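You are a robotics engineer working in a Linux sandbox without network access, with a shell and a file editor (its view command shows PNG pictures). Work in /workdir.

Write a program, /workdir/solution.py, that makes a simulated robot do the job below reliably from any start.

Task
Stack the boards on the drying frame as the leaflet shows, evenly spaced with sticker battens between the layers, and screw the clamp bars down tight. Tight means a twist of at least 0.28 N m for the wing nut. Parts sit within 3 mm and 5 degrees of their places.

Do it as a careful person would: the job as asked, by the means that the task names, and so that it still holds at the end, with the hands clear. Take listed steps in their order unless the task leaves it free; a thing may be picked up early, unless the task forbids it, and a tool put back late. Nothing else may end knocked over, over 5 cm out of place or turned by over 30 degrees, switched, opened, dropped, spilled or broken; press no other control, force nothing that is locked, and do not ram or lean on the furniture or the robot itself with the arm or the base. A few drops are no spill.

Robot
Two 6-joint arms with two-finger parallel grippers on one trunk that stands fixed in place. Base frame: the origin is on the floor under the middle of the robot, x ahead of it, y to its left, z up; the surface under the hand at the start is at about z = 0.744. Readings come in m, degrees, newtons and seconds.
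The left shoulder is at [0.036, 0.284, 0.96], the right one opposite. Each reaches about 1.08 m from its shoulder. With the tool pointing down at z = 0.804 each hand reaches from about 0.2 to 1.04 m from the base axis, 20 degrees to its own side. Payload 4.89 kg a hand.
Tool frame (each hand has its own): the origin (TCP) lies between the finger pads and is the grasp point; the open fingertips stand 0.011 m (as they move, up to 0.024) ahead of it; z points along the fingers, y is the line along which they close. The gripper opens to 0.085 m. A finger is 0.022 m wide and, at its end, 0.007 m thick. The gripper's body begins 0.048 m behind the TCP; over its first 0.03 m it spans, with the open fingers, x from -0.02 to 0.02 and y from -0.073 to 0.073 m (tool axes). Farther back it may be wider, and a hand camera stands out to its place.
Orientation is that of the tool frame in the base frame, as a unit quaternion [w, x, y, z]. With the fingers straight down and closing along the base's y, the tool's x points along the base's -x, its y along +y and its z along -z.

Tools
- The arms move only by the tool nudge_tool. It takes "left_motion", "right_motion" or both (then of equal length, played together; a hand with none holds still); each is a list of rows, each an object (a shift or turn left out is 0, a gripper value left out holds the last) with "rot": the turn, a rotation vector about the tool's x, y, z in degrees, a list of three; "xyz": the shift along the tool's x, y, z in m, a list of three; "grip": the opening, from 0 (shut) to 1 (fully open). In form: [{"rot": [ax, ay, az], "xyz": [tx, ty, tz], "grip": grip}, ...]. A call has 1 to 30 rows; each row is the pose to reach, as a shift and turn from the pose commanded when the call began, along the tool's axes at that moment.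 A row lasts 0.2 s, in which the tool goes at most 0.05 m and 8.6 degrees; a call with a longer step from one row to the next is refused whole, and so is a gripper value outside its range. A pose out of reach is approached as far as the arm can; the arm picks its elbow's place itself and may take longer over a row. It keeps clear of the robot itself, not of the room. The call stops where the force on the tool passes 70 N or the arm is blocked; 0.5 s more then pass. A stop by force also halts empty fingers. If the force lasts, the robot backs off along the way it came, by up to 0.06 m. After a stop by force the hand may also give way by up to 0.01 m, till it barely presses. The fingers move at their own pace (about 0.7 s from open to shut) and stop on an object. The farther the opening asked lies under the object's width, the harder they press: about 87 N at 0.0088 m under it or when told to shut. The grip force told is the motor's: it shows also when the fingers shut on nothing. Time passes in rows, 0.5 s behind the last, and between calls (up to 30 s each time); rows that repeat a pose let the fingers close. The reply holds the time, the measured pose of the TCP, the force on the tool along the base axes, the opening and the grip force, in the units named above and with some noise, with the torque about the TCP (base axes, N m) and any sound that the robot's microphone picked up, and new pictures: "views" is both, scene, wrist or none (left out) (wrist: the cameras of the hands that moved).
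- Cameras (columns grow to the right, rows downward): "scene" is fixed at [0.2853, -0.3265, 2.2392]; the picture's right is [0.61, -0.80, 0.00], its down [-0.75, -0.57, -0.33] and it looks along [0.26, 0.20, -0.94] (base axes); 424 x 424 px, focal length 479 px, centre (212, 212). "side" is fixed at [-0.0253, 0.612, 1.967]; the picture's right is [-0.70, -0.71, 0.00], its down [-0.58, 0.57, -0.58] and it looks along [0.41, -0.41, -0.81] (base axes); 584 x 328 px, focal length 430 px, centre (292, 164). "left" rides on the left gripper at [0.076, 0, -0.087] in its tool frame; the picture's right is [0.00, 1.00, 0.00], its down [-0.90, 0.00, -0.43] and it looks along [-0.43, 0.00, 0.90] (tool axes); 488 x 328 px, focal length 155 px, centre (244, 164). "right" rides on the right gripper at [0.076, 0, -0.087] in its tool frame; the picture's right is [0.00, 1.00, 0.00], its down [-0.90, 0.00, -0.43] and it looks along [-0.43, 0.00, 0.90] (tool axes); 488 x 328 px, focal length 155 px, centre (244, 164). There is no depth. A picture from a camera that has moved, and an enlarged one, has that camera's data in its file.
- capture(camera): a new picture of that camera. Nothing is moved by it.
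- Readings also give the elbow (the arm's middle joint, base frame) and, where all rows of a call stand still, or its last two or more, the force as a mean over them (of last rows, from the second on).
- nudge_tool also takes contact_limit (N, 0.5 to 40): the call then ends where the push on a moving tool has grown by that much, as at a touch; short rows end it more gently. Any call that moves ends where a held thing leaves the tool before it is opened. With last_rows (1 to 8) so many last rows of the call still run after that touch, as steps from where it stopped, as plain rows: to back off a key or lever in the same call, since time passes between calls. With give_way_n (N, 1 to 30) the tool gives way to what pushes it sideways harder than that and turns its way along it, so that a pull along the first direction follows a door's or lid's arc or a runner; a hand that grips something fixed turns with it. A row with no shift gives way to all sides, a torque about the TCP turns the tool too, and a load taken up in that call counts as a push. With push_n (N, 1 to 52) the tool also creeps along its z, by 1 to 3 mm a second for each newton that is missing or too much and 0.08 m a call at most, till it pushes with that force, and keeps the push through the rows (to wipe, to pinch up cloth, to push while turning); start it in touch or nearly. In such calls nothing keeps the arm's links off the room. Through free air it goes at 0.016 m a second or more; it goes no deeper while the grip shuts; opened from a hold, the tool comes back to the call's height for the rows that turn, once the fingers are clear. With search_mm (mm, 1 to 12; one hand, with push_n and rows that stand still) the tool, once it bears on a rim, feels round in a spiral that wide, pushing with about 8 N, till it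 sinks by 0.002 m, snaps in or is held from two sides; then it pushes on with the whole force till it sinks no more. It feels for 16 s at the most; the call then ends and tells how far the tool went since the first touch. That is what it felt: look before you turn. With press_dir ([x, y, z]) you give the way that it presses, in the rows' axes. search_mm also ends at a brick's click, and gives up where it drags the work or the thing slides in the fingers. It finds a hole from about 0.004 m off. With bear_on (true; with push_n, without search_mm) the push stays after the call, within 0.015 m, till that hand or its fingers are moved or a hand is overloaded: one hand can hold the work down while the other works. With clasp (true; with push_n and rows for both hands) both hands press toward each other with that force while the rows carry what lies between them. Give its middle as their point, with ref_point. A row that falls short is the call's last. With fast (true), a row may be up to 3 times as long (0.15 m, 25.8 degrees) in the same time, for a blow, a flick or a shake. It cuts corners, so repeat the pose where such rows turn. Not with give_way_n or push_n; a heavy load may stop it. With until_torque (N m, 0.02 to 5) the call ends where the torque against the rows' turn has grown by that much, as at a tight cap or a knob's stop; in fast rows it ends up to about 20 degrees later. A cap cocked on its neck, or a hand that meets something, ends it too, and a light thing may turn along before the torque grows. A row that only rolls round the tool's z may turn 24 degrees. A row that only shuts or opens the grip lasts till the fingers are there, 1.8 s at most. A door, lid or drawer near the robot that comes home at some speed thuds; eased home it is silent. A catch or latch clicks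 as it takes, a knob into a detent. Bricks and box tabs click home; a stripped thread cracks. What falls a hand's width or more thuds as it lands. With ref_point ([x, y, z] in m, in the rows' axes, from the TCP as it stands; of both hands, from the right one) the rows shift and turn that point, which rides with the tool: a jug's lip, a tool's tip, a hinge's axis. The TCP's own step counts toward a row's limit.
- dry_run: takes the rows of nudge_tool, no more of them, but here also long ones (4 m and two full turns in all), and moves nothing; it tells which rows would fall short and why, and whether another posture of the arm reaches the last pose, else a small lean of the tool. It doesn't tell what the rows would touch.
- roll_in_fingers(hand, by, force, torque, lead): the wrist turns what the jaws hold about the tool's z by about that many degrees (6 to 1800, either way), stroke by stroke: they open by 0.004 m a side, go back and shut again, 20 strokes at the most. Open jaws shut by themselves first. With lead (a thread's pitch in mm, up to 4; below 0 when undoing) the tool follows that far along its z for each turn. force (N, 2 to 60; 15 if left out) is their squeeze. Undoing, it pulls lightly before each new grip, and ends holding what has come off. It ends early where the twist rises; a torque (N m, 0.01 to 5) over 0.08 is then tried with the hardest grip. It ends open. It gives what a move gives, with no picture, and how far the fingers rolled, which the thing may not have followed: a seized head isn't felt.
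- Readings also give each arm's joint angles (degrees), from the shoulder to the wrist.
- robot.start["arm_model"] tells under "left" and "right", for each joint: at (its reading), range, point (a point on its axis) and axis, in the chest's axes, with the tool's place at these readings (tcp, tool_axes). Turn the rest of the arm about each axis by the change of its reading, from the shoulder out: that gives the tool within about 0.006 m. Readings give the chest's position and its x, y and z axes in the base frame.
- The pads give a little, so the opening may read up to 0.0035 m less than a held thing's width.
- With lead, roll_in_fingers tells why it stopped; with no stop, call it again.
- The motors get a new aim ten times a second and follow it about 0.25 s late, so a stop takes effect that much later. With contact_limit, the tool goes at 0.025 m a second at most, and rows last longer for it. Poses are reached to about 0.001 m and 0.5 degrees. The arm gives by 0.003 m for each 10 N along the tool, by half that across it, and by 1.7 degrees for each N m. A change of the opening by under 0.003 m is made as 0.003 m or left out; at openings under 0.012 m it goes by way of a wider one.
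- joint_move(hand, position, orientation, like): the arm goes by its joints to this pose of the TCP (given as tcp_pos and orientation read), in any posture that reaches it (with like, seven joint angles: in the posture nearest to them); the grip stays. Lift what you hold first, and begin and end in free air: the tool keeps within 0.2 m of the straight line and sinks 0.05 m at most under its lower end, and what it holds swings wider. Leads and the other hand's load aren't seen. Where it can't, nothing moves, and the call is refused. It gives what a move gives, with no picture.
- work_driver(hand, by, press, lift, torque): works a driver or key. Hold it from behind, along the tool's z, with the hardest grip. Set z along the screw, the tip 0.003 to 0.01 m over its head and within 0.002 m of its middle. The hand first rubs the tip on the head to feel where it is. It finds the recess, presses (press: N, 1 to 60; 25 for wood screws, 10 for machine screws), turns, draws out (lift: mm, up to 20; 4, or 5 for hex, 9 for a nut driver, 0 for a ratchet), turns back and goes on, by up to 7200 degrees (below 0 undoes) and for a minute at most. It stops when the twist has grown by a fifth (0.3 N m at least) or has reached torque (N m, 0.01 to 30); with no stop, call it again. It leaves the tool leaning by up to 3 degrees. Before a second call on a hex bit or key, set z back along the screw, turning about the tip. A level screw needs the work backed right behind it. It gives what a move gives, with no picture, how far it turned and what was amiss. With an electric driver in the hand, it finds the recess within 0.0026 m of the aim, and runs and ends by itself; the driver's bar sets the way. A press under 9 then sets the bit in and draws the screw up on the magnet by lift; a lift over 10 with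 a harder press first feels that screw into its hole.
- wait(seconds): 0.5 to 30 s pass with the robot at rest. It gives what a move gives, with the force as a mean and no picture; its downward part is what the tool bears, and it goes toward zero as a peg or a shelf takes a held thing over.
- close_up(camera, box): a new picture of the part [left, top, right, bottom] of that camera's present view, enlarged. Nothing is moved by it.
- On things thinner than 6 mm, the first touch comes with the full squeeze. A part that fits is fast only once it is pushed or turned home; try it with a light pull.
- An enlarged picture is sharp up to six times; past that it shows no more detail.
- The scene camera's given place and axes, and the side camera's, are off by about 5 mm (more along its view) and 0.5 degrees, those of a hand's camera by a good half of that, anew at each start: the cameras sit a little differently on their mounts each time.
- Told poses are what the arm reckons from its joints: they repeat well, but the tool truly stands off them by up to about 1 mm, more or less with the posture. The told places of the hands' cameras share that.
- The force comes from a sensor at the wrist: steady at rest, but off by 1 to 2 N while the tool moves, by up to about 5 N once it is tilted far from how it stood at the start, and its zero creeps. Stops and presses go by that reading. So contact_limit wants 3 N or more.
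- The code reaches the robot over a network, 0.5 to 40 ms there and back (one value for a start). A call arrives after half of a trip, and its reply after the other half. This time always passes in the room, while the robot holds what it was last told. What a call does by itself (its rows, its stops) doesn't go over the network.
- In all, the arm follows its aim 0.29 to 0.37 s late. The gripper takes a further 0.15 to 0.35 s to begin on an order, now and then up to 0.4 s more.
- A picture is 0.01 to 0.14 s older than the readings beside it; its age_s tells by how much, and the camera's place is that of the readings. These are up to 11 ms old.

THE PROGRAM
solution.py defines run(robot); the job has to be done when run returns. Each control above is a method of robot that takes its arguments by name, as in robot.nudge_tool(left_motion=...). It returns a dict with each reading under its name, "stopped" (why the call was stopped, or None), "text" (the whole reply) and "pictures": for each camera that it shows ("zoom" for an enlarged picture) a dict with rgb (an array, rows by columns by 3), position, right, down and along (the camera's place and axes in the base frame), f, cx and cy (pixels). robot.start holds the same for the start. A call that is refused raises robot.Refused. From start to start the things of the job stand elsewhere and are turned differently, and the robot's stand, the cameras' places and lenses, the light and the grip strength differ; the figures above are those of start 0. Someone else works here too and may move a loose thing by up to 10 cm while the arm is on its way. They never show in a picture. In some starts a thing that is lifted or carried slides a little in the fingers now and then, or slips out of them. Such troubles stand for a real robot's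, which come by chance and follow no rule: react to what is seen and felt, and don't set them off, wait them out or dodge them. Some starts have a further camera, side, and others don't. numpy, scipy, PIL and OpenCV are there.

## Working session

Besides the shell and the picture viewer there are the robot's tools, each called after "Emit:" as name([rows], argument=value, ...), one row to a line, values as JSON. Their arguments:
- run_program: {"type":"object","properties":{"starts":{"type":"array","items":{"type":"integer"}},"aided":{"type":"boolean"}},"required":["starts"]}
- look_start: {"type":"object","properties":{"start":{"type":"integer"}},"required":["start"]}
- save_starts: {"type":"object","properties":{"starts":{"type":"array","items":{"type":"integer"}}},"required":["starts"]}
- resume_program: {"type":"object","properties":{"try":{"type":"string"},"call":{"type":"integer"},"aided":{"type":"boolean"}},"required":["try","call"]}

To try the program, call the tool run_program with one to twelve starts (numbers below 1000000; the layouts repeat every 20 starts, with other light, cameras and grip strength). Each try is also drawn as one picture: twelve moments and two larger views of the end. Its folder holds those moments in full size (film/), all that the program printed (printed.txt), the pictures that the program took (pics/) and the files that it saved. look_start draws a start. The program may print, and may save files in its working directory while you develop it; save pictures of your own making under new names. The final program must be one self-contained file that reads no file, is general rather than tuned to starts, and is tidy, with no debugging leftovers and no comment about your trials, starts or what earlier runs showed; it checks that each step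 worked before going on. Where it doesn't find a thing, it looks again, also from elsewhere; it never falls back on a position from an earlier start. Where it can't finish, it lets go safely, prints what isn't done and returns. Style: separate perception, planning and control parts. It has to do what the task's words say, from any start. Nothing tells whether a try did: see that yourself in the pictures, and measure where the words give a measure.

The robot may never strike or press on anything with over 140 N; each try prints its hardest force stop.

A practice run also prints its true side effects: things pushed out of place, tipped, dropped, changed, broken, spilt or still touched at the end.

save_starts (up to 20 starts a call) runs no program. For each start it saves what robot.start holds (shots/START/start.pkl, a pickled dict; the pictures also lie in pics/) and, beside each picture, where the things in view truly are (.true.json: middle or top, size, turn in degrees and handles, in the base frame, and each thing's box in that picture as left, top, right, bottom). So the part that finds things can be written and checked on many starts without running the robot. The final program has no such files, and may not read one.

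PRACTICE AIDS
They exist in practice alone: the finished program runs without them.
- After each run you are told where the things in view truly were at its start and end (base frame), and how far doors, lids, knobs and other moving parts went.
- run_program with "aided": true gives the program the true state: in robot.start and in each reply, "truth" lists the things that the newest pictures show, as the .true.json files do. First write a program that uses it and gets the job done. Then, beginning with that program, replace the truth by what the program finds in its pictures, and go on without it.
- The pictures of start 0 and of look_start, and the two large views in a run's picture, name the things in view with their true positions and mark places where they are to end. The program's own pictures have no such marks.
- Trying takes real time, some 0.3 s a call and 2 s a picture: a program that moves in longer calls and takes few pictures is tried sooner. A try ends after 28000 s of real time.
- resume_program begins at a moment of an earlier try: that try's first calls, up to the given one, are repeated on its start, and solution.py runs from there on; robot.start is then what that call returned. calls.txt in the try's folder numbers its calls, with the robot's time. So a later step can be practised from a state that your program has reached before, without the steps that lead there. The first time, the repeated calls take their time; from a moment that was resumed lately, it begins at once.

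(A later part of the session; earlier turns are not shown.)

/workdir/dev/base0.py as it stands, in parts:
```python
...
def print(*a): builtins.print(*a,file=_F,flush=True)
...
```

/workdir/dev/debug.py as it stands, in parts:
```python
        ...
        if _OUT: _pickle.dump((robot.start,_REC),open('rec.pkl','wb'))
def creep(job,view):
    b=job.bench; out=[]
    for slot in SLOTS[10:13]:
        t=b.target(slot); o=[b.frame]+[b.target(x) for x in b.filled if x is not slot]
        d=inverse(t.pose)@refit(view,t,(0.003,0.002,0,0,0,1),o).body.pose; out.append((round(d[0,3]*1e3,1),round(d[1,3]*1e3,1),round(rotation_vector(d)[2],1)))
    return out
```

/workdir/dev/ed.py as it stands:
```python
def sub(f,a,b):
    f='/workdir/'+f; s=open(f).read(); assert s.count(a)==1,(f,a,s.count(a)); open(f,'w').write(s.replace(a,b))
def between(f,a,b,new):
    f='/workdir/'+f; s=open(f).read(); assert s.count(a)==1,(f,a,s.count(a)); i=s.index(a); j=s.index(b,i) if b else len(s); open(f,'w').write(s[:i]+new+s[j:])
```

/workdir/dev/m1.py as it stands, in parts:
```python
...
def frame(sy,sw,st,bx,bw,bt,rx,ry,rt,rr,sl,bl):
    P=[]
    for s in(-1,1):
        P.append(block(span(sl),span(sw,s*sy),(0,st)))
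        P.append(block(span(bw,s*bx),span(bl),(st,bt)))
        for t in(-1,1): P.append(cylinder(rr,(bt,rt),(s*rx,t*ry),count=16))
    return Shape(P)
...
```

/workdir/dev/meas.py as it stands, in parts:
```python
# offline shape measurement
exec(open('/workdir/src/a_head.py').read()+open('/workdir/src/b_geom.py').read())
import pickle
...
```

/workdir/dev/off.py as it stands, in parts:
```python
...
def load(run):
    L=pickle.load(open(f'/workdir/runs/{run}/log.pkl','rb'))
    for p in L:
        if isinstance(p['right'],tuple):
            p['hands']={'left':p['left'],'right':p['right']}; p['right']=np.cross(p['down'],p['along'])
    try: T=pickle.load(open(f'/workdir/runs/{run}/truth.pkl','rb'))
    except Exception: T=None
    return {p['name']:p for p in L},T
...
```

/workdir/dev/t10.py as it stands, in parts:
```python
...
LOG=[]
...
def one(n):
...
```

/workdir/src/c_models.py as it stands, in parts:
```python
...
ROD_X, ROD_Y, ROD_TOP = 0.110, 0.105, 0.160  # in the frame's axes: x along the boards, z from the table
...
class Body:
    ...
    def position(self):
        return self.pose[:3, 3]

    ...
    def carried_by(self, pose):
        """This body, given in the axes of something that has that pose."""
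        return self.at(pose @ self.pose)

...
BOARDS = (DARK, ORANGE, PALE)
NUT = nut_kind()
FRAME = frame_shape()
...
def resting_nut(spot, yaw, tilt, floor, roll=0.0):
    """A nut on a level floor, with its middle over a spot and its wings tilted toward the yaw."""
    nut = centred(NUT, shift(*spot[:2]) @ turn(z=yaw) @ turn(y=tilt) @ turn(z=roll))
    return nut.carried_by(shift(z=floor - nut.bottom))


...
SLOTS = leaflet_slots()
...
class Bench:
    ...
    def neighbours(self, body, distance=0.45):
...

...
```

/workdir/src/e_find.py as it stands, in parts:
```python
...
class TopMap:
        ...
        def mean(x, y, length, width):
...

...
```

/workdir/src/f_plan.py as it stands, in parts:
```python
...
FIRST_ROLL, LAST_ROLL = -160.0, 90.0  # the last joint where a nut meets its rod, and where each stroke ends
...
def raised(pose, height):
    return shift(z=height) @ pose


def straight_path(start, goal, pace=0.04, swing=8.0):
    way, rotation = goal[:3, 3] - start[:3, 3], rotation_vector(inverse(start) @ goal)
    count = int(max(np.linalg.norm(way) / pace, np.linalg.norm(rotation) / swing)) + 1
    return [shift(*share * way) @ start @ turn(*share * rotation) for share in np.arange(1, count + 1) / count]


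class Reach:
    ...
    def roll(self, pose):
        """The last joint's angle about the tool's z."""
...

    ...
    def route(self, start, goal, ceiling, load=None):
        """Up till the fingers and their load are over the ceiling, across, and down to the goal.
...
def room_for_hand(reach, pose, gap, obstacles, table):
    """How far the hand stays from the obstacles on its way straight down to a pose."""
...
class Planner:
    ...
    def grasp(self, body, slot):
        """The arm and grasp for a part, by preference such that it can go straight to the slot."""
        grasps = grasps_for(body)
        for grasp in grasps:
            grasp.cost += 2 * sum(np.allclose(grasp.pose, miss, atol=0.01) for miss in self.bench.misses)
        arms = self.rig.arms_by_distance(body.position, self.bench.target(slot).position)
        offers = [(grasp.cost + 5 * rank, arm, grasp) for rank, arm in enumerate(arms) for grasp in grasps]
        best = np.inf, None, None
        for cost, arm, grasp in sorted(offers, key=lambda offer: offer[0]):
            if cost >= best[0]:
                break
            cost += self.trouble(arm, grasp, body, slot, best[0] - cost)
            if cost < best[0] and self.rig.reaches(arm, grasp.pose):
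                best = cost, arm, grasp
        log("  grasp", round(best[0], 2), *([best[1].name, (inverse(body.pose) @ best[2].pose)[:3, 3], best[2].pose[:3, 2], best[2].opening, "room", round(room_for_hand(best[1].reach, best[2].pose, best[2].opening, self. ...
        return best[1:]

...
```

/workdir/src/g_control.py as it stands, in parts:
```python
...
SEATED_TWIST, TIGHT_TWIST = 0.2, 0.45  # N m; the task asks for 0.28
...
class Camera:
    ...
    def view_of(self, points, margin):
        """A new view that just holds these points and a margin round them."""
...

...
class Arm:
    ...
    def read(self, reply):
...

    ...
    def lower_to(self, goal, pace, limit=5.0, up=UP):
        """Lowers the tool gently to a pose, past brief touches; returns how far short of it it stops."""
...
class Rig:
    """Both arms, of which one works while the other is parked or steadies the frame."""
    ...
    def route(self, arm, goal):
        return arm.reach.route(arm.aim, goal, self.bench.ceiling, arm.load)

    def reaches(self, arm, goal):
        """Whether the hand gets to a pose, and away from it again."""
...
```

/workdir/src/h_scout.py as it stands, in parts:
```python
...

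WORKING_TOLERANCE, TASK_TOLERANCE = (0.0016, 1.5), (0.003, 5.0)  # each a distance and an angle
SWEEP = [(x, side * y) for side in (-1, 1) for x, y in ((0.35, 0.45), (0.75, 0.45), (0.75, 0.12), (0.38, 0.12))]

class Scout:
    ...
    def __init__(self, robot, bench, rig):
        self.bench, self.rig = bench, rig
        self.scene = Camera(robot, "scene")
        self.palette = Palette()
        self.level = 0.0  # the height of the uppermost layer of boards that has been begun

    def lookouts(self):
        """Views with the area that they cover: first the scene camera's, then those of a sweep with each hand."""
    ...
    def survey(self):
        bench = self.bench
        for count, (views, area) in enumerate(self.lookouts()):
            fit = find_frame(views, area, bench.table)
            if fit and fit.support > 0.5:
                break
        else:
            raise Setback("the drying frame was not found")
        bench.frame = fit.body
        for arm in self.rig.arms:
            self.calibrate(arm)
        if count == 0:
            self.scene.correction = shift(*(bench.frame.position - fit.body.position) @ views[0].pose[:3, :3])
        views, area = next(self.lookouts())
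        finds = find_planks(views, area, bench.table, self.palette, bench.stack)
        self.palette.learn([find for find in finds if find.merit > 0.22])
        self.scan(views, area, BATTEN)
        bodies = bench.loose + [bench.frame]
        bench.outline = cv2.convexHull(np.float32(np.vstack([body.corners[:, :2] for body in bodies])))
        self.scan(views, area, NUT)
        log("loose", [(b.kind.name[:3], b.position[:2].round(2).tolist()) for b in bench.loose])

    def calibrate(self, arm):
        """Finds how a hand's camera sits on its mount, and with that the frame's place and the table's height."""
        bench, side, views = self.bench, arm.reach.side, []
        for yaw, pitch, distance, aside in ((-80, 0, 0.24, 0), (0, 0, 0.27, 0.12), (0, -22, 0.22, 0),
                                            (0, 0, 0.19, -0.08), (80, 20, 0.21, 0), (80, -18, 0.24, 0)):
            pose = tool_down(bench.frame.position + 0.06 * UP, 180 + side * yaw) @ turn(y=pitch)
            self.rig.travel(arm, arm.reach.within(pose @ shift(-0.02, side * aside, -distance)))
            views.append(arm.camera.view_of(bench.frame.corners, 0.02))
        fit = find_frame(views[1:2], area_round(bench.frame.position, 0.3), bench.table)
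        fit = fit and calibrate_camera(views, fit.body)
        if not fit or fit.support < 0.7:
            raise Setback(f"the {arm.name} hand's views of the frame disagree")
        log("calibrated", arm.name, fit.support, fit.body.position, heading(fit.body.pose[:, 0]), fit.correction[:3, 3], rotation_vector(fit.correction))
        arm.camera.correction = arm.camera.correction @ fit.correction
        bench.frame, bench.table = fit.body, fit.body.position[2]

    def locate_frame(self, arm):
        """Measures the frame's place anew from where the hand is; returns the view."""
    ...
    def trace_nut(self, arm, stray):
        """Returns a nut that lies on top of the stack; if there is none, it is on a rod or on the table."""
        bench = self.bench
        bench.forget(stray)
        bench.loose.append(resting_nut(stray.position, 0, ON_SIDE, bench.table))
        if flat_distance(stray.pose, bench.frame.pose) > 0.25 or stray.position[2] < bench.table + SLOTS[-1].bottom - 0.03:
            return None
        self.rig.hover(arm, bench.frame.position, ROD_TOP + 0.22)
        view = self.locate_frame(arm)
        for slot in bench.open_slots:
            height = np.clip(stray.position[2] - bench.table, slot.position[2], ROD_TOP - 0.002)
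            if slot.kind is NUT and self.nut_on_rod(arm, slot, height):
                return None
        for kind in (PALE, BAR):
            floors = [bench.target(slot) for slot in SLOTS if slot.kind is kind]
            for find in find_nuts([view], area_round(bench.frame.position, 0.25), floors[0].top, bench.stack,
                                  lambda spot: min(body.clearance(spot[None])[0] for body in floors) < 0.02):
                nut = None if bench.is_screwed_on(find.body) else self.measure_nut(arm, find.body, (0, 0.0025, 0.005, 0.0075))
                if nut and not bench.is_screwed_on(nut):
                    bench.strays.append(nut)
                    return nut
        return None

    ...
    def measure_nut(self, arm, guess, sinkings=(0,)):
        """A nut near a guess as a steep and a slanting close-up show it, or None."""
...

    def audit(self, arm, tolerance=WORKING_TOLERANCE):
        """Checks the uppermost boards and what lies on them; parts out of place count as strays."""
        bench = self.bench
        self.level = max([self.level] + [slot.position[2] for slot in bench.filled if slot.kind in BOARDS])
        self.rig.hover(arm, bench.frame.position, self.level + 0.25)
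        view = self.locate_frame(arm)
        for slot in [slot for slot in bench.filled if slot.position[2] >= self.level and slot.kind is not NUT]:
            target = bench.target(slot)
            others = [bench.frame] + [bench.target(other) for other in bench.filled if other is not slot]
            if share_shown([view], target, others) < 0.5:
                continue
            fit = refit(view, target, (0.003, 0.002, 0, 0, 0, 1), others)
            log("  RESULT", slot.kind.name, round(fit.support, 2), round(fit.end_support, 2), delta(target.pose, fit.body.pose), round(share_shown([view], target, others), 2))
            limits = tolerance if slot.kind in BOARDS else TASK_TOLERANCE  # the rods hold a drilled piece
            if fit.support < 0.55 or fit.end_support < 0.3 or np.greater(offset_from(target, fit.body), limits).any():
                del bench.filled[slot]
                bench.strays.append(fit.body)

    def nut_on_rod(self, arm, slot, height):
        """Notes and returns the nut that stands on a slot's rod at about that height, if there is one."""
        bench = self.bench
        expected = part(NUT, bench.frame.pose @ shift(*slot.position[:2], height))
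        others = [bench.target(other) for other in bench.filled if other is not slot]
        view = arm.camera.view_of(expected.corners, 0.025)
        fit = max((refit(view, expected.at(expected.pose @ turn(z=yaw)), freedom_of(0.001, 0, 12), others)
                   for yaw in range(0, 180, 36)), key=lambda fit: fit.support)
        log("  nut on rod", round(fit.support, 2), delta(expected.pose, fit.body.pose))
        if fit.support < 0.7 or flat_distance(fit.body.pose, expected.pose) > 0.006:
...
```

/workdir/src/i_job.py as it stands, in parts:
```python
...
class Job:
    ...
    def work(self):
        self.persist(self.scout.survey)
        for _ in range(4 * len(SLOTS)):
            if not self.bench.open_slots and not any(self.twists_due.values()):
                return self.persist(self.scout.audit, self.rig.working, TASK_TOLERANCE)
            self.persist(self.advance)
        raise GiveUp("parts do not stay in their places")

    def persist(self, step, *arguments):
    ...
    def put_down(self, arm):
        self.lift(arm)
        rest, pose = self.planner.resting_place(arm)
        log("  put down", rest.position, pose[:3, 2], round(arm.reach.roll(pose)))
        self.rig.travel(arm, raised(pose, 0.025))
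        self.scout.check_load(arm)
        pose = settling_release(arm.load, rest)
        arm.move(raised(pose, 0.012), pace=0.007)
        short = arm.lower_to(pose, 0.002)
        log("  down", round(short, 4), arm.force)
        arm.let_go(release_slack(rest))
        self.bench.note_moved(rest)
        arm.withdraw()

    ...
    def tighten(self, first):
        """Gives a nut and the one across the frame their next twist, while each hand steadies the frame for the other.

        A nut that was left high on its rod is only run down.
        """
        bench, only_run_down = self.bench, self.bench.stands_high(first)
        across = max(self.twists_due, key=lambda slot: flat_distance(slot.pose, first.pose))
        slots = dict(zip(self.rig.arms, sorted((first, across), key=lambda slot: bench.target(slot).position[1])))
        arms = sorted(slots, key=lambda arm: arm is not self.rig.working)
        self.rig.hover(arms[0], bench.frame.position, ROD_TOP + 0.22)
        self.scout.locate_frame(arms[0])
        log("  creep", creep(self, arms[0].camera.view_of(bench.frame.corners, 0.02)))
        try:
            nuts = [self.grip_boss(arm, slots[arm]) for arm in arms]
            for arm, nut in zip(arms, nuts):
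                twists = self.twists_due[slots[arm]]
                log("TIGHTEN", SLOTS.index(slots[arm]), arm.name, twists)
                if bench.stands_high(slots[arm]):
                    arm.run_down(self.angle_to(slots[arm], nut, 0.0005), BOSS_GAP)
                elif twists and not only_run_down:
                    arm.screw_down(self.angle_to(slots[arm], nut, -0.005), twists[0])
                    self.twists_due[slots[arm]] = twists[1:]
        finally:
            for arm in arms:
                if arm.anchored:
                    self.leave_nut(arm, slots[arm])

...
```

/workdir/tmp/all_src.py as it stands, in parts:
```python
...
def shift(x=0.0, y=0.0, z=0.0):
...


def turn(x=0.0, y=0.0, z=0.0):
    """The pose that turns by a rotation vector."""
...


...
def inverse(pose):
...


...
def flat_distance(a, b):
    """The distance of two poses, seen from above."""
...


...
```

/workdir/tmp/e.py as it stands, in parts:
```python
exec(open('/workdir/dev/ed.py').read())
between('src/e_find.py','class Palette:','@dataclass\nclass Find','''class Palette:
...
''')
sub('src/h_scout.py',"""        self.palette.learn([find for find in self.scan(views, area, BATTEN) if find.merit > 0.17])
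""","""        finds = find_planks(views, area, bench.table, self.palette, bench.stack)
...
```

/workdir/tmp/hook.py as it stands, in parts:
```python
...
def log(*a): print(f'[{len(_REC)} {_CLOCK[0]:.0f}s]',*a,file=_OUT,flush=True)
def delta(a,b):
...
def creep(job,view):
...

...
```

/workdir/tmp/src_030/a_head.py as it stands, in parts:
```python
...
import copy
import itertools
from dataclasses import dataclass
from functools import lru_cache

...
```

```bash
cd /workdir && cp -r src tmp/src_032 && cat > tmp/e1.py <<'E'
exec(open('/workdir/dev/ed.py').read())
sub('src/a_head.py','import itertools\n','import itertools\nfrom collections import Counter\n')
# both hands agree on the table's height
sub('src/h_scout.py','''        for arm in self.rig.arms:
            self.calibrate(arm)
''','''        self.calibrate_hands()
''')
sub('src/h_scout.py','''    def calibrate(self, arm):
        """Finds how a hand's camera sits on its mount, and with that the frame's place and the table's height."""
''','''    def calibrate_hands(self):
        """Calibrates both hands' cameras, and makes them agree on the table's height."""
        bench = self.bench
        heights = [self.calibrate(arm) for arm in self.rig.arms]
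        bench.table = np.mean(heights)
        bench.frame = bench.frame.carried_by(shift(z=bench.table - heights[-1]))
        for arm, height in zip(self.rig.arms, heights):
            arm.camera.correction = shift(*(height - bench.table) * arm.camera.mount[2, :3]) @ arm.camera.correction

    def calibrate(self, arm):
        """Finds how a hand's camera sits on its mount, and with that the frame's place; returns the table's height."""
''')
sub('src/h_scout.py','''        bench.frame, bench.table = fit.body, fit.body.position[2]
''','''        bench.frame, bench.table = fit.body, fit.body.position[2]
        return bench.table
''')
# audit
sub('src/h_scout.py','''WORKING_TOLERANCE, TASK_TOLERANCE = (0.0016, 1.5), (0.003, 5.0)  # each a distance and an angle
''','''TOLERANCES = (0.0016, 1.5), (0.0021, 2.5), (0.0026, 3.5), (0.003, 5.0)  # distances and angles; the last is the task's
''')
sub('src/h_scout.py','''        self.level = 0.0  # the height of the uppermost layer of boards that has been begun
''','''        self.level = 0.0  # the height of the uppermost layer of boards that has been begun
        self.faults = Counter()  # how often the part in each slot was found out of place
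''')
sub('src/h_scout.py','''    def audit(self, arm, tolerance=WORKING_TOLERANCE):
''','''    def audit(self, arm, final=False):
''')
sub('src/h_scout.py','''            limits = tolerance if slot.kind in BOARDS else TASK_TOLERANCE  # the rods hold a drilled piece
''','''            limits = TOLERANCES[-1] if final else self.tolerance(slot)
''')
sub('src/h_scout.py','''                bench.strays.append(fit.body)

    def nut_on_rod''','''                bench.strays.append(fit.body)
                self.faults[slot] += 1

    def tolerance(self, slot):
        """Boards are held to less than the task allows, the more so while they are easily and usefully laid anew."""
        if slot.kind not in BOARDS:
            return TOLERANCES[-1]
        covered = any(other.position[2] > slot.position[2] for other in self.bench.filled)
        return TOLERANCES[min(self.faults[slot] + covered, len(TOLERANCES) - 1)]

    def nut_on_rod''')
sub('src/i_job.py','self.persist(self.scout.audit, self.rig.working, TASK_TOLERANCE)','self.persist(lambda: self.scout.audit(self.rig.working, final=True))')
sub('src/i_job.py','''        log("  creep", creep(self, arms[0].camera.view_of(bench.frame.corners, 0.02)))
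''','')
# like grasps that missed
sub('src/f_plan.py','''            grasp.cost += 2 * sum(np.allclose(grasp.pose, miss, atol=0.01) for miss in self.bench.misses)
''','''            grasp.cost += 3 * sum(alike(grasp.pose, miss) for miss in self.bench.misses)
''')
sub('src/f_plan.py','''def straight_path(''','''def alike(a, b):
    return flat_distance(a, b) < 0.01 and np.allclose(a, b, atol=0.06)


def straight_path(''')
# low route for nuts
sub('src/g_control.py','''        return arm.reach.route(arm.aim, goal, self.bench.ceiling, arm.load)

    def reaches''','''        """The way over everything on the table. A nut, which would bounce far, is kept low where there is room."""
        bench = self.bench
        if arm.load and arm.load.kind is NUT and flat_distance(arm.aim, goal) < 0.3:
            low = arm.reach.route(arm.aim, goal, bench.table + 0.04, arm.load)
            if all(room_for_hand(arm.reach, pose, arm.gap, bench.stack, bench.table) > 0.015 for pose in low):
                log("  low route", len(low))
                return low
        return arm.reach.route(arm.aim, goal, bench.ceiling, arm.load)

    def reaches''')
E
python3 tmp/e1.py && dev/build.sh && cat src/e_find.py
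```

```text
# ======================================================================================
# Perception: finding things
# ======================================================================================

WORK_AREA = np.array([(0.12, -0.85), (1.15, 0.85)])


class TopMap:
    """A level plane as pictures show it, seen from straight above, in logarithmic colours."""

    def __init__(self, views, area, height, cell, others=()):
        self.origin, self.height, self.cell = np.array(area[0]), height, cell
        x, y = np.meshgrid(*(np.arange(low, high, cell) for low, high in zip(*area)))
        self.points = np.dstack([x, y, np.full_like(x, height)])
        total, count = np.zeros(self.points.shape, np.float32), np.zeros(x.shape, np.float32)
        coarse = self.points[1::3, 1::3]
        for view in views:
            shown = view.shows(coarse.reshape(-1, 3), others).reshape(coarse.shape[:2])
            shown = cv2.resize(shown.astype(np.float32), x.shape[::-1]) > 0.9
            total += view.sample(view.project(self.points.reshape(-1, 3)).reshape(*x.shape, 2)) * shown[..., None]
            count += shown
        self.known = count > 0
        self.colours = np.log(np.maximum(total, 0) / np.maximum(count, 1)[..., None] + 8)
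        self.table_colour = commonest(self.colours[self.known]) if self.known.any() else np.zeros(3)
        self.colours = ((self.colours - self.table_colour) * self.known[..., None]).astype(np.float32)

    def colour_beside(self, bodies):
        """The colour of the table near these bodies, clear of their shadows."""
        points, colours = self.points[self.known][::7], self.colours[self.known][::7]
        gaps = np.min([body.clearance(points) for body in bodies] + [np.ones(len(points))], axis=0)
        beside = (gaps > 0.015) & (gaps < 0.08)
        return self.table_colour + (commonest(colours[beside]) if beside.any() else 0)

    def scan(self, feature, score, least, step=2.0):
        """The places where a pattern of boxes scores well, best first, as (score, pose).

        The score gets a function for the feature's mean over a box (x, y, length, width) of the pattern.
        """
        rows, columns = feature.shape
        best, best_yaw = np.full(feature.shape, -np.inf, np.float32), np.zeros(feature.shape)
        for yaw in np.arange(0, 180, step):
            warp = cv2.getRotationMatrix2D((columns / 2, rows / 2), yaw, 1)
            size = (np.abs(warp[:, :2]) @ (columns, rows)).astype(int)
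            warp[:, 2] += (size - (columns, rows)) / 2
            scores = score(self.box_means(cv2.warpAffine(feature, warp, tuple(size))))
            scores = cv2.warpAffine(scores, warp, (columns, rows), flags=cv2.WARP_INVERSE_MAP | cv2.INTER_LINEAR)
            best_yaw[scores > best] = yaw
            best = np.maximum(best, scores)
        return [(best[at], shift(*self.points[at]) @ turn(z=best_yaw[at])) for at in self.peaks(best, least, 0.02)]

    def box_means(self, feature):
        rows, columns = feature.shape
        rim = int(0.2 / self.cell)

        @lru_cache(maxsize=None)
        def blurred(*size):
            means = cv2.blur(feature, tuple(int(side / self.cell / 2) * 2 + 1 for side in size))
            return cv2.copyMakeBorder(means, rim, rim, rim, rim, cv2.BORDER_CONSTANT)

        def mean(x, y, length, width):
            column, row = rim + round(x / self.cell), rim + round(y / self.cell)
            return blurred(length, width)[row:row + rows, column:column + columns]

        return mean

    def peaks(self, scores, least, apart):
        tops = (scores == ndimage.maximum_filter(scores, int(2 * apart / self.cell))) & (scores > least)
        return sorted(zip(*np.nonzero(tops)), key=lambda at: -scores[at])


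def commonest(colours):
    """The colour that most of the others lie close to."""
    colours = colours[::max(1, len(colours) // 1500)]
    tints = np.c_[colours[:, 0] - colours[:, 1], colours[:, 1] - colours[:, 2], colours[:, 1] / 6]
    close = cdist(tints, tints) < 0.04
    return colours[close[close.sum(1).argmax()]].mean(0)


def area_round(position, radius):
    return np.array([position[:2] - radius, position[:2] + radius])


def find_frame(views, area, table):
    """Finds the frame by its two green strips."""
    def strips(mean):
        pieces = [mean(x, y, 0.055, 0.03) - np.maximum(mean(x, y - 0.04, 0.055, 0.02), mean(x, y + 0.04, 0.055, 0.02))
                  for x in (-0.055, 0, 0.055) for y in (-STRIP_Y, STRIP_Y)]
        return (np.min(pieces, axis=0) + np.mean(pieces, axis=0)) / 2

    top = TopMap(views, area, table + STRIP_TOP, 0.004)
    fits = []
    for _, pose in top.scan(top.colours[..., 1] - top.colours[..., 0], strips, 0.08, step=3.0)[:3]:
        fit = fit_edges(views, Body(FRAME, shift(z=-STRIP_TOP) @ pose), freedom_of(0.006, 0.008, 2.0))
        fits.append(fit_edges(views, fit.body, freedom_of(0.003, 0.005, 0.7)))
    return max(fits, key=lambda fit: fit.support, default=None)


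def plank_score(kind):
    """Scores a rectangle of the kind's size that is more like wood than what lies all round it."""
    third, core = kind.length / 3 - 0.004, kind.width - 0.008

    def score(mean):
        sides = [mean(x, 0, third, core) - mean(x, side * (kind.width / 2 + 0.007), third, 0.006)
                 for x in (-third, 0, third) for side in (-1, 1)]
        ends = [mean(end * (kind.length / 2 - 0.007), 0, 0.008, core)
                - mean(end * (kind.length / 2 + 0.008), 0, 0.008, core) for end in (-1, 1)]
        sides, ends = (sum(np.log(np.maximum(step, 0.02)) for step in steps) / len(steps) for steps in (sides, ends))
        return np.exp(0.55 * sides + 0.45 * ends)

    return score


def top_face(body):
    return face_grid(body, -0.005, body.kind.height, 3)


def share_shown(views, body, others=()):
    points = face_grid(body, 0.004, body.kind.height, 2)
    return np.any([view.shows(points, others) for view in views], axis=0).mean()


def colours_at(views, points, others=()):
    colours = [view.sample(view.project(points)[None])[0][view.shows(points, others)] for view in views]
    return np.log(np.maximum(np.vstack(colours), 0) + 8)


def share_like(colours, colour):
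    off = colours - colour
    return np.mean((np.abs(off[:, 0] - off[:, 2]) < 0.15) & (np.abs(off[:, 0]) < 0.2))


def both_ends_seen(views, body, colour, others=()):
    """Whether the wood's colour is seen to stop just where the body does."""
    def colours_across(x, heights):
        points = [(x, y, z) for y in np.linspace(-0.007, 0.007, 7) for z in heights]
        return colours_at(views, apply(body.pose, points), others)

    for end in (-1, 1):
        inside = colours_across(end * (body.kind.length / 2 - 0.006), [body.kind.height])
        outside = colours_across(end * (body.kind.length / 2 + 0.006), [0, body.kind.height])
        if not (len(inside) and len(outside) and share_like(inside, colour) > 0.6 > share_like(outside, colour)):
            return False
    return True


class Palette:
    """Tells the kinds of timber apart by their size and by their tint: their colour beside the table's."""
    TINT = np.array([[1, 1, 1], [0, -1, 0], [-1, 0, 0]])  # red less blue, red less green, red
    SCATTER = np.array([0.09, 0.04, 0.11])
    WOODS = {"dark": (0.35, 0.23, -0.06), "orange": (0.43, 0.19, 0.42), "pale": (0.11, 0.0, 0.42)}

    def __init__(self):
        self.tints = {kind: np.array(self.WOODS[kind.wood]) for kind in BOARDS + (BATTEN, BAR)}

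    def oddness(self, kind, tint):
        return np.linalg.norm((tint - self.tints[kind]) / self.SCATTER, axis=-1)

    def kind_like(self, kind, tint):
        return min(BOARDS, key=lambda board: self.oddness(board, tint)) if kind in BOARDS else kind

    def suits(self, kind, tints):
        """Which tints are more like the kind's than like other wood's, or the table's in light and shade."""
        rivals = [tint for other, tint in self.tints.items() if other.wood != kind.wood] + [(0, 0, 0), (0, 0, -0.4)]
        limit = np.min([np.linalg.norm((tints - rival) / self.SCATTER, axis=-1) for rival in rivals], axis=0)
        return self.oddness(kind, tints) < np.minimum(limit, 5)

    def learn(self, finds):
        """Shifts all tints together till they suit the finds, and then takes each kind's from its own finds."""
        def misfit(offset):
            return sum(min(self.oddness(self.kind_like(find.body.kind, find.tint - offset), find.tint - offset), 4)
                       for find in finds)

        offset = min((find.tint - tint for find in finds for tint in self.tints.values()), key=misfit, default=0)
        kinds = [self.kind_like(find.body.kind, find.tint - offset) for find in finds]
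        for kind, tint in self.tints.items():
            own = [find.tint for find, like in zip(finds, kinds) if like is kind]
            self.tints[kind] = np.median(own + [tint + offset], axis=0)


@dataclass
class Find:
    body: Body
    merit: float
    whole: bool = True
    tint: np.ndarray = None


def find_planks(views, area, table, palette, others=()):
    """The pieces of timber that lie on the table, best first."""
    top = TopMap(views, area, table + 0.017, 0.0025, others)
    lightness, redness = (top.colours @ np.float32(weights) for weights in ((1.6, 0, -1), (1.9, -1.3, -0.5)))
    finds = []
    for kind, feature in ((PALE, lightness), (BATTEN, lightness), (DARK, redness), (BAR, redness)):
        for score, pose in top.scan(feature, plank_score(kind), 0.14)[:20]:
            guess = part(kind, shift(z=-0.017) @ pose)
            if share_shown(views, guess, others) > 0.6:
                fit = fit_edges(views, guess, (0.003, 0.0015, 0, 0, 0, 0.8), others)
                colours = colours_at(views, top_face(fit.body), others)
                colour = np.median(colours, axis=0)
                if share_like(colours, colour) > 0.8:
                    merit = score * np.sqrt(fit.support) * share_like(colours, colour) ** 2
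                    whole = both_ends_seen(views, fit.body, colour, others)
                    finds.append(Find(fit.body, merit, whole, colour @ Palette.TINT))
    table_tint = top.colour_beside([find.body for find in without_overlaps(finds)]) @ Palette.TINT
    for find in finds:
        find.tint = find.tint - table_tint
        find.body = part(palette.kind_like(find.body.kind, find.tint), find.body.pose)
    return without_overlaps([find for find in finds if palette.oddness(find.body.kind, find.tint) < 4.5])


def without_overlaps(finds):
    kept = []
    for find in sorted(finds, key=lambda find: -find.merit):
        if not any(overlap(find.body, other.body) for other in kept):
            kept.append(find)
    return kept


class WoodCloud:
    """Where in space several pictures of how likely each pixel is to show a piece of timber agree on one."""

    def __init__(self, views, likelihoods, kind, table):
        self.views, self.kind, self.table, self.ridges = views, kind, table, []
        for view, wood in zip(views, likelihoods):
            width = kind.width * view.focal / (view.eye[2] - table)
            self.ridges.append(cv2.GaussianBlur(wood, (0, 0), width / 4) - 0.8 * cv2.GaussianBlur(wood, (0, 0), width))

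    def density(self, points):
        return np.mean([ndimage.map_coordinates(ridges, view.project(points.reshape(-1, 3)).T[::-1], order=0)
                        for view, ridges in zip(self.views, self.ridges)], axis=0).reshape(points.shape[:-1])

    def best_line_in(self, low, high):
        random = np.random.default_rng(0)
        points = random.uniform(low, high, (100000, 3))
        return self.best_line_near(random.choice(points[np.argsort(-self.density(points))[:1200]], (8000, 2)), 0.02)

    def best_line_near(self, ends, spread):
        """The two ends of the line, as long as the piece, that runs through most of the wood."""
        random, along = np.random.default_rng(0), np.linspace(*span(0.96 * self.kind.length), 20)[:, None]
        for share in (1, 0.6, 0.35, 0.2, 0.1, 0.05, 0):
            directions = unit(ends[:, 1] - ends[:, 0])
            lines = ends.mean(1, keepdims=True) + along * directions[:, None]
            merits = self.density(lines).mean(1) * (1 - directions[:, 2] ** 2) * (lines[..., 2].min(1) > self.table)
            best = lines[np.argsort(-merits)[:30]][:, [0, -1]]
            ends = random.choice(best, 3000) + share * spread * random.normal(size=(3000, 2, 3))
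        return best[0]


def plank_along(kind, ends, roll=0.0):
    """The piece of timber whose upper face has a line for its middle, rolled about its own length."""
    way = ends[1] - ends[0]
    return centred(kind, shift(*ends.mean(0) - 0.008 * UP) @ turn(z=heading(way))
                   @ turn(y=angle_between(way, UP) - 90) @ turn(x=roll))


def fit_fallen_plank(views, kind, lines, known):
    """Fits a piece of timber that lies along one of these lines, whichever way it has rolled."""
    freedom = np.array([0.008, 0.002, 0.004, 6, 1.5, 0.7])
    fits = [Fit(plank_along(kind, ends, roll)) for ends in lines for roll in np.arange(-3, 5) * 22.5]
    for share, kept in ((1, 4), (1, 3), (0.5, 1)):
        fits = [fit_edges(views, fit.body, share * freedom, known) for fit in fits]
        fits = sorted(fits, key=lambda fit: -fit.strength * fit.quality)[:kept]
    return fits[0]


def find_fallen_plank(views, last, area, table, palette, known):
    """Finds a piece of timber in any attitude: as it was last seen, on its edge, across others or on the stack."""
    def is_wood(colours):
        return np.float32(palette.suits(kind, colours @ Palette.TINT - table_tint))

    def rated(fit):
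        middle_line = np.outer(np.linspace(-0.45, 0.45, 30), (kind.length, 0, 0))
        wood = is_wood(colours_at(views, apply(upper_face(fit.body)[0], middle_line), known))
        merit = fit.quality * min(1.6 * wood.sum() / max(len(wood), 20), 1)
        log("  fallen", kind.name, round(fit.support, 2), round(fit.end_support, 2), round(merit, 2), fit.body.middle - (0, 0, table), fit.body.pose[2, :3])
        merit *= not any(overlap(fit.body, body) for body in alike)
        return Find(fit.body, merit if fit.body.bottom > table - 0.004 else 0.6 * merit)

    kind = last.kind
    alike = [body for body in known if body.kind and body.kind.wood == kind.wood]
    table_tint = TopMap(views, area, table, 0.0025, known).colour_beside(known) @ Palette.TINT
    woods = [is_wood(np.log(view.image + 8)) for view in views]
    unexplained = [wood * (1 - view.covered_by(known, lambda body: 0.75 if body in alike else 0.15))
                   for view, wood in zip(views, woods)]
    finds = [rated(fit_edges(views, last, (0.004, 0.002, 0.001, 0.5, 0.5, 0.7), known))]
    while len(finds) < 4 and finds[-1].merit < 0.88:
        rough = WoodCloud(views, unexplained, kind, table).best_line_in((*area[0], table), (*area[1], table + 0.19))
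        line = WoodCloud(views, woods, kind, table).best_line_near(rough[None], 0.008)
        finds.append(rated(fit_fallen_plank(views, kind, (rough, line), known)))
        for view, wood in zip(views, unexplained):
            wood *= 1 - view.covered_by([plank_along(kind, rough)])
    return max(finds, key=lambda find: find.merit)


def small_things(top):
    """The spots of a map that have edges in all directions and calm round them, the most striking first."""
    inner = cv2.erode(np.float32(top.known), np.ones((5, 5)))
    x, y = (cv2.Sobel(top.colours[..., 2], -1, *order) * inner for order in ((1, 0), (0, 1)))
    xx, yy, xy = (cv2.GaussianBlur(product, (0, 0), 0.009 / top.cell) for product in (x * x, y * y, x * y))
    busy = np.sqrt(np.maximum((xx + yy) / 2 - np.hypot((xx - yy) / 2, xy), 0))
    around = np.median([np.roll(busy, step, (0, 1)) for step in circle(0.042 / top.cell, count=12).astype(int)], axis=0)
    return [top.points[at] for at in top.peaks(busy - 1.5 * around, 0.05, 0.016)]


def likeliest_rest(view, spot, floor, others):
    """Fits a nut whose middle is near a spot, whichever way it rests."""
    rests = [(yaw, tilt) for tilt in (UPRIGHT, ON_SIDE, WINGS_DOWN) for yaw in range(0, 360 if tilt else 180, 15)]
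    steps, guesses = np.random.default_rng(0).normal(size=(400, 2)), []
    for yaw, tilt in rests:
        nut = resting_nut(spot, yaw, tilt, floor)
        trace = EdgeTrace(view, nut, others, 0.004 * np.r_[nut.pose[:2, :3].T, np.zeros((9, 2))], 1.0)
        if trace.count > 60:
            merits = trace.merits(steps, 0.06) / (trace.count + 10)
            guesses.append((merits.max(), nut.carried_by(shift(*0.004 * steps[merits.argmax()]))))
    fits = [fit_resting_nut(view, nut, others) for _, nut in sorted(guesses, key=lambda guess: -guess[0])[:5]]
    return max(fits, key=lambda fit: fit.strength, default=None)


def fit_resting_nut(view, nut, others):
    for spread in (1.0, 0.4):
        fit = fit_edges([view], nut, spread * freedom_of(0.001, 0, 8), others, level=True)
        nut = fit.body
    return fit


def find_nuts(views, area, floor, others, likely):
    """The nuts that rest on a level floor, best first; `likely` tells the spots that are worth a try."""
    finds = []
    for spot in list(filter(likely, small_things(TopMap(views, area, floor + BOSS_HEIGHT, 0.0015, others))))[:24]:
        view = min(views, key=lambda view: np.abs(view.project(spot[None]) - view.size / 2).max())
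        fit = likeliest_rest(view, spot, floor, others)
        if fit and fit.support > 0.74:
            finds.append(Find(fit.body, fit.support))
    return without_overlaps(finds)


def settle_nut(steep_view, slant_view, nut, sinkings, others):
    """A nut may have rolled till a wing is down, or sunk into a gap, which shows only in a slanting view."""
    def slant_support(fit):
        return fit_edges([slant_view], fit.body, freedom_of(0.001, 0.001), others).support

    ray, fits = nut.middle - steep_view.eye, []
    for roll, sunk in itertools.product((0, 10, -10, 20, -20) if abs(nut.pose[2, 2]) < 0.2 else (0,), sinkings):
        guess = nut.at(shift(*-sunk * ray / ray[2]) @ nut.pose @ turn(z=roll))
        fits.append(fit_resting_nut(steep_view, guess, others))
    log("  rolls", [(round(f.support, 2), round(slant_support(f), 2)) for f in fits])
    best = max(fits, key=slant_support)
    best.support = min(best.support, slant_support(best) + 0.05)
    return best
```

```bash
cd /workdir && cat > tmp/e1.py <<'E'
exec(open('/workdir/dev/ed.py').read())
between('src/g_control.py','''        bench = self.bench
        if arm.load and arm.load.kind is NUT and flat''','''                log("  low route"''','''        bench = self.bench
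        short_hop = flat_distance(arm.aim, goal) < 0.3 and max(arm.aim[2, 3], goal[2, 3]) < bench.table + ROD_TOP
        if short_hop and arm.load and arm.load.kind is NUT:
            low, others = arm.reach.route(arm.aim, goal, bench.table + 0.04, arm.load), bench.neighbours(arm.held)
            if all(room_for_hand(arm.reach, pose, arm.gap, others, bench.table) > 0.015 for pose in low):
''')
sub('src/i_job.py','''        short = arm.lower_to(pose, 0.002)
        log("  down", round(short, 4), arm.force)
''','''        arm.lower_to(pose, 0.002)
        log("  down", delta(pose, arm.pose), arm.force)
''')
E
python3 tmp/e1.py; cat > dev/final.sh <<'E'
#!/bin/bash
# final.sh [out] : the clean build
cd /workdir; out=${1:-solution.py}
cat src/*.py | grep -v '^ *log(' | python3 -c "
import sys,re
sys.stdout.write(re.sub(r'\n{4,}','\n\n\n',sys.stdin.read()))" > $out
python3 -m py_compile $out; awk 'length>120 {print FILENAME": "FNR": "length": "$0}' $out; python3 -m pyflakes $out 2>&1 | head; grep -n "log(\|delta(" $out | grep -v np.log; wc -l $out
E
chmod +x dev/final.sh; dev/final.sh tmp/final.py; dev/build.sh; sed -n 1,60p dev/t10.py
```

```text
tmp/final.py: 1825: 123:         if flat_distance(stray.pose, bench.frame.pose) > 0.25 or stray.position[2] < bench.table + SLOTS[-1].bottom - 0.03:
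tmp/final.py: 1837: 126:                 nut = None if bench.is_screwed_on(find.body) else self.measure_nut(arm, find.body, (0, 0.0025, 0.005, 0.0075))
tmp/final.py: 1953: 121: TIGHTENING = (SEATED_TWIST, TIGHT_TWIST, TIGHT_TWIST)  # all nuts get each of these in turn, so the bars come down evenly
tmp/final.py: 2172: 132:         crossed = arm.roll(LAST_ROLL - FIRST_ROLL, 8.4, push_n=max(arm.force[2], -2) + 4, until_torque=SEATED_TWIST, ref_point=axis)
python3.13: No module named pyflakes
2248 tmp/final.py
exec(open('/workdir/dev/rv.py').read())
import json
LOG=[]
def log(*a): LOG.append(a)
def layout(n):
    T={}
    for s in (n,n+20,n+40):
      if s==n:
        for f in glob.glob(f'/workdir/shots/{s}/pics/*.true.json'):
            for t in json.load(open(f))['things']: T[t['name'],tuple(t['centre'])]=t
    return list(T.values())
def one(n):
    class Fake:
        start=pickle.load(open(f'/workdir/shots/{n}/start.pkl','rb'))
        def dry_run(s,**k): return {'text':''}
    Rig.reaches=lambda *a:True; job=Job(Fake()); b=job.bench; T=layout(n); rng=np.random.default_rng(n)
    f=[t for t in T if t['name']=='drying frame'][0]; b.table=f['foot_top_z'][0]
    b.frame=Body(FRAME,shift(*f['centre'][:2],b.table)@turn(z=f['yaw'])); b.loose=truebodies(T)
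    b.outline=cv2.convexHull(np.float32(np.vstack([x.corners[:,:2] for x in b.loose+[b.frame]])))
    k=0
    while k<4:
        x=resting_nut(b.frame.position+rng.uniform(-.3,.3,3),rng.uniform(0,360),(0,90,90,125)[k],b.table)
        if x.position[0]>0.27 and b.margin_of([x.position])>-0.05 and all(room_between(x,o)>0.015 for o in b.neighbours(x)) and flat_distance(x.pose,b.frame.pose)>0.17: b.loose.append(x); k+=1
    o=[]; t0=time.time()
    for slot in SLOTS:
        c=sorted([x for x in b.loose if x.kind is slot.kind],key=lambda x:flat_distance(x.pose,job.rig.working.aim)+any(room_between(x,o)<0.013 for o in b.neighbours(x)))
        s='?'
        for body in c:
            s=''
            for k in range(4):
                arm,g=job.planner.grasp(body,slot)
                if not g:
                    d=job.planner.drag(body)
                    if not d: s+='X'; break
                    s+=f'D{np.linalg.norm(d[2])*1e3:.0f}:'; b.forget(body); body=body.carried_by(shift(*d[2])); b.loose.append(body); continue
                cost=LOG[-1][1]; s+=f'{cost:.0f}'
                if cost>3 and slot.kind is not NUT: s+=f'({abs((inverse(body.pose)@g.pose)[0,3]):.2f},{angle_between(g.pose[:3,2],-UP):.0f},{LOG[-1][7]*1e3:.0f})'
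                arm.pose=arm.aim=g.pose; arm.load=body.carried_by(inverse(g.pose)); arm.gap=g.width; b.forget(body); b.vacated.append(body.pose); job.rig.working=arm
                if len(sys.argv)>1 and SLOTS.index(slot) in (0,3,6,13):
                    t1=time.time(); rest,p=job.planner.resting_place(arm); s+=f'[{min(room_between(rest,x) for x in b.neighbours(rest))*1e3:.0f}mm {time.time()-t1:.0f}s]'
                r=job.planner.release(arm,arm.load,slot,arm.aim)
                if r is not None: arm.pose=arm.aim=raised(r,0.2); arm.load=None; break
                try: body,p=job.planner.resting_place(arm)
                except Setback: s+='NOPLACE'; arm.load=None; break
                if body.kind is NUT and body.pose[2,2]<0.7: body=body.at(body.pose@turn(z=20))
                b.loose.append(body); arm.load=None; s+='>'
            if g: break
        o.append(s); b.filled[slot]=slot
    return f'{n} '+' '.join(o)+f'  t={time.time()-t0:.0f}'
if __name__=='__main__':
    import multiprocessing as mp
    with mp.get_context('fork').Pool(2) as P:
        for l in P.imap(one,range(20)): print(l)
```

```bash
cd /workdir && cat > tmp/e1.py <<'E'
exec(open('/workdir/dev/ed.py').read())
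sub('src/h_scout.py','''        if flat_distance(stray.pose, bench.frame.pose) > 0.25 or stray.position[2] < bench.table + SLOTS[-1].bottom - 0.03:
            return None
''','''        height = stray.position[2] - bench.table
        if flat_distance(stray.pose, bench.frame.pose) > 0.25 or height < SLOTS[-1].bottom - 0.03:
            return None
''')
sub('src/h_scout.py','''            height = np.clip(stray.position[2] - bench.table, slot.position[2], ROD_TOP - 0.002)
            if slot.kind is NUT and self.nut_on_rod(arm, slot, height):
''','''            if slot.kind is NUT and self.nut_on_rod(arm, slot, np.clip(height, slot.position[2], ROD_TOP - 0.002)):
''')
sub('src/h_scout.py','''self.measure_nut(arm, find.body, (0, 0.0025, 0.005, 0.0075))''','''self.measure_nut(arm, find.body, GAP_DEPTHS)''')
sub('src/h_scout.py','''SWEEP = [''','''GAP_DEPTHS = (0, 0.0025, 0.005, 0.0075)  # how far a nut may have sunk between two boards
SWEEP = [''')
sub('src/i_job.py','''  # all nuts get each of these in turn, so the bars come down evenly''','''  # all nuts get each in turn, so that the bars come down evenly''')
sub('src/i_job.py','''        crossed = arm.roll(LAST_ROLL - FIRST_ROLL, 8.4, push_n=max(arm.force[2], -2) + 4, until_torque=SEATED_TWIST, ref_point=axis)
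''','''        crossed = arm.roll(LAST_ROLL - FIRST_ROLL, 8.4, ref_point=axis,
                           push_n=max(arm.force[2], -2) + 4, until_torque=SEATED_TWIST)
''')
E
python3 tmp/e1.py; dev/final.sh tmp/final.py; dev/build.sh; sed -i 's/^def creep/def _creep/' dev/debug.py; cat > tmp/t.py <<'E'
exec(open('/workdir/dev/t10.py').read().split("if __name__")[0].replace("                if body.kind is NUT and body.pose[2,2]<0.7","                t1=time.time(); n0=len(LOG); R=job.rig.route(arm,raised(p,.025)); arm.aim=arm.pose=raised(arm.aim,0.04); R=job.rig.route(arm,raised(p,.025)); s+=f'<{max(q[2,3] for q in R)-b.table:.2f} {time.time()-t1:.1f}s'\n                if body.kind is NUT and body.pose[2,2]<0.7"))
for n in (2,10,15): print(one(n))
E
python3 tmp/t.py
```

```text
python3.13: No module named pyflakes
2250 tmp/final.py
2 0 1 0 1 0 1 0 0 1 3 0 0 0 2 0 11<0.07 0.1s>11<0.22 0.0s>0 21<0.22 0.1s>11<0.07 0.2s>0 9<0.07 0.1s>10<0.07 0.2s>0 X  t=10
10 0 0 0 0 0 1 0 1 0 0 0 0 0 0 0 9<0.22 0.0s>10<0.07 0.1s>0 8<0.22 0.0s>0 9<0.22 0.0s>0 0  t=3
15 0 0 0 0 1 0 1 0 0 0 0 0 0 0 0 12<0.22 0.0s>0 8<0.22 0.0s>0 7 9<0.07 0.1s>10<0.07 0.2s>5  t=3
```

```bash
cd /workdir && cat > tmp/e1.py <<'E'
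exec(open('/workdir/dev/ed.py').read())
between('src/g_control.py','''        if short_hop and arm.load''','''        return arm.reach.route(arm.aim, goal, bench.ceiling''','''        for height in (0.04, 0.08) if short_hop and arm.load and arm.load.kind is NUT else ():
            low, others = arm.reach.route(arm.aim, goal, bench.table + height, arm.load), bench.neighbours(arm.held)
            if all(room_for_hand(arm.reach, pose, arm.gap, others, bench.table) > 0.015 for pose in low):
                log("  low route", height, len(low))
                return low
''')
E
python3 tmp/e1.py; cat > tmp/t.py <<'E'
exec(open('/workdir/dev/t10.py').read().split("if __name__")[0].replace("                if body.kind is NUT and body.pose[2,2]<0.7","                arm.aim=arm.pose=raised(arm.aim,0.04); R=job.rig.route(arm,raised(p,.025)); s+=f'<{max(q[2,3] for q in R)-b.table:.2f} d{flat_distance(arm.aim,p):.2f} r{room_for_hand(arm.reach,arm.aim,arm.gap,b.neighbours(arm.held),b.table)*1e3:.0f} {room_for_hand(arm.reach,raised(p,.025),arm.gap,b.neighbours(arm.held),b.table)*1e3:.0f}'\n                if body.kind is NUT and body.pose[2,2]<0.7").replace("s+='X'","s+=f'X{(inverse(b.frame.pose)@body.pose)[:3,3]} {LOG[-1]}'"))
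for n in (2,10,15): print(one(n))
E
python3 tmp/t.py; grep -a "put down" runs/032*/out.txt | cut -c1-150 | head -8
```

```text
2 0 1 0 1 0 1 0 0 1 3 0 0 0 2 0 11<0.07 d0.13 r23 25>11<0.11 d0.01 r13 25>0 21<0.11 d0.25 r25 25>11<0.07 d0.11 r25 25>0 9<0.07 d0.21 r25 25>10<0.07 d0.11 r25 25>0 X[-0.115  0.279  0.   ] ('  drag', 'wing nut', array([0.003, 0.006, 0.   ]), np.float64(4.93), np.float64(5.0), False)  t=9
10 0 0 0 0 0 1 0 1 0 0 0 0 0 0 0 9<0.22 d0.34 r25 25>10<0.07 d0.01 r25 25>0 8<0.22 d0.24 r6 25>0 9<0.22 d0.32 r25 25>0 0  t=3
15 0 0 0 0 1 0 1 0 0 0 0 0 0 0 0 12<0.22 d0.42 r2 25>0 8<0.22 d0.39 r25 25>0 7 9<0.07 d0.19 r25 25>10<0.07 d0.09 r20 25>5  t=3
runs/032_start202/out.txt:[2233 3300s]   put down [ 0.5711 -0.3038  0.7473] [ 0.1776  0.2846 -0.9421] -67
runs/032_start202/out.txt:[2256 3337s]   put down [ 0.5767 -0.2945  0.7382] [ 0.1523  0.8551 -0.4956] 58
runs/032_start202/out.txt:[2277 3370s]   put down [ 0.5862 -0.2893  0.7473] [-0.4977 -0.2294 -0.8364] -23
runs/032_start202/out.txt:[2302 3413s]   put down [ 0.5767 -0.2945  0.7382] [-0.8648 -0.0807 -0.4957] 0
runs/032_start202/out.txt:[2389 3572s]   put down [ 0.5743 -0.2935  0.7382] [ 0.0153  0.8697 -0.4933] 49
runs/032_start202/out.txt:[2486 3773s]   put down [0.5761 0.2441 0.7382] [-0.0131 -0.7804 -0.6252] -61
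runs/032_start210/out.txt:[516 895s]   put down [ 0.4732 -0.2025  0.7361] [ 0.769  -0.1451 -0.6225] 146
runs/032_start210/out.txt:[604 1078s]   put down [ 0.4739 -0.2017  0.7361] [-0.7641  0.1553 -0.6261] 10
```

```bash
cd /workdir && sed -i 's/flat_distance(arm.aim, goal) < 0.3 and/flat_distance(arm.aim, goal) < 0.4 and/' src/g_control.py && dev/build.sh && python3 - <<'E'
import json
for s in list(range(20))+[202]:
    T=json.load(open(f'/workdir/shots/{s}/pics/000_scene.true.json'))['things']
    print(s,[(t['name'][:8],t['centre'][:2],t['yaw'])+((t['size'],) if s==0 else ()) for t in T if not any(k in t['name'] for k in('board','batten','bar'))])
E
```

```text
0 [('drying f', [0.654, -0.04], -84.0, [0.3, 0.25, 0.16])]
1 [('drying f', [0.482, 0.153], -84.0)]
2 [('drying f', [0.667, -0.024], -91.0)]
3 [('drying f', [0.647, 0.017], -83.0)]
4 [('drying f', [0.692, -0.032], -105.0)]
5 [('drying f', [0.631, -0.016], -79.0)]
6 [('drying f', [0.491, -0.078], -94.0)]
7 [('drying f', [0.662, -0.065], -90.0)]
8 [('drying f', [0.518, 0.0], -98.0)]
9 [('drying f', [0.537, -0.001], -92.0)]
10 [('drying f', [0.593, 0.067], -101.0)]
11 [('drying f', [0.537, -0.024], -95.0)]
12 [('drying f', [0.673, -0.009], -99.0)]
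13 [('drying f', [0.546, -0.006], -92.0)]
14 [('drying f', [0.621, 0.027], -86.0)]
15 [('drying f', [0.671, -0.059], -80.0)]
16 [('drying f', [0.625, 0.023], -83.0)]
17 [('drying f', [0.495, 0.037], -91.0)]
18 [('drying f', [0.668, -0.065], -68.0)]
19 [('drying f', [0.708, -0.018], -105.0)]
202 [('drying f', [0.667, -0.024], -91.0)]
```

```bash
cd /workdir && cat > tmp/t.py <<'E'
exec(open('/workdir/dev/t10.py').read().split("def one")[0])
class Fake:
    start=pickle.load(open(f'/workdir/shots/2/start.pkl','rb'))
Rig.reaches=lambda *a:True; job=Job(Fake()); b=job.bench; b.table=0.74
b.frame=Body(FRAME,shift(0.667,-0.024,0.74)@turn(z=-91)); b.filled={s:s for s in SLOTS[:18]}
b.outline=cv2.convexHull(np.float32([(0.3,-.6),(0.3,.6),(1,.6),(1,-.6)]))
for x in (0.85,0.9,0.944,0.98,1.02):
  o=[]
  for y in (0,0.086,0.25):
    for tilt in (0,90,125):
      r=''
      for yaw in range(0,360,60):
        n=resting_nut((x,y),yaw,tilt,0.74); a,g=job.planner.grasp(n,SLOTS[18]); r+=f'{LOG[-1][1]:3.0f}' if g else '  X'
      o.append(r)
  print(x,' |'.join(o))
a=job.rig.arms[1]; print(a.reach.base,a.reach.longest,a.reach.wrist_link,a.reach.tool_length,a.reach.side_step)
E
python3 tmp/t.py
```

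```text
0.85   1  0  0  1  0  0 |  9  9 11 12  9  8 |  9  9 11 12  9  9 | 27 14  X 27 14  X | 16 13  X 28 17  X | 16 19  X  X  X  X |  8  8  8  8  8  8 | 11  8  8  8  8  8 | 11  9  9  9  9  9
0.9  21  9  X 21  9  X | 21 15  X 21 11  X |  X  X  X  X  X  X | 14 11 13 14 11 13 | 14 14 13 17 13 14 | 14 14 14 17 14 14 |  8  8  8  8  8  8 | 11  8  8  8  8  9 | 11  9  9  8  9  9
0.944   X  9  X  X  9  X |  X 15  X  X 11  X |  X  X  X  X  X  X | 26  X 14 26  X 14 | 26  X 13 26  X 17 |  X  X  X  X  X  X |  8  8  8  8  8  8 | 11  9  8  8  8  9 | 11  9  9  8  9  9
0.98   X  X  X  X  X  X |  X  X  X  X  X  X |  X  X  X  X  X  X |  X  X 14  X  X 14 |  X  X 13  X  X 17 |  X  X  X  X  X  X |  9  9  9  9  9  9 | 12 12  8  8  8 12 |  X  X  X  X  X  X
1.02   X  X  X  X  X  X |  X  X  X  X  X  X |  X  X  X  X  X  X |  X  X 15  X  X 15 |  X  X 14  X  X 18 |  X  X  X  X  X  X |  9 21 10  9 21 10 | 12 21  9  8 21 13 |  X  X  X  X  X  X
[0.06 0.42 0.96] 0.8169877930602703 0.09993850999999998 0.24202949 -0.13400056
```

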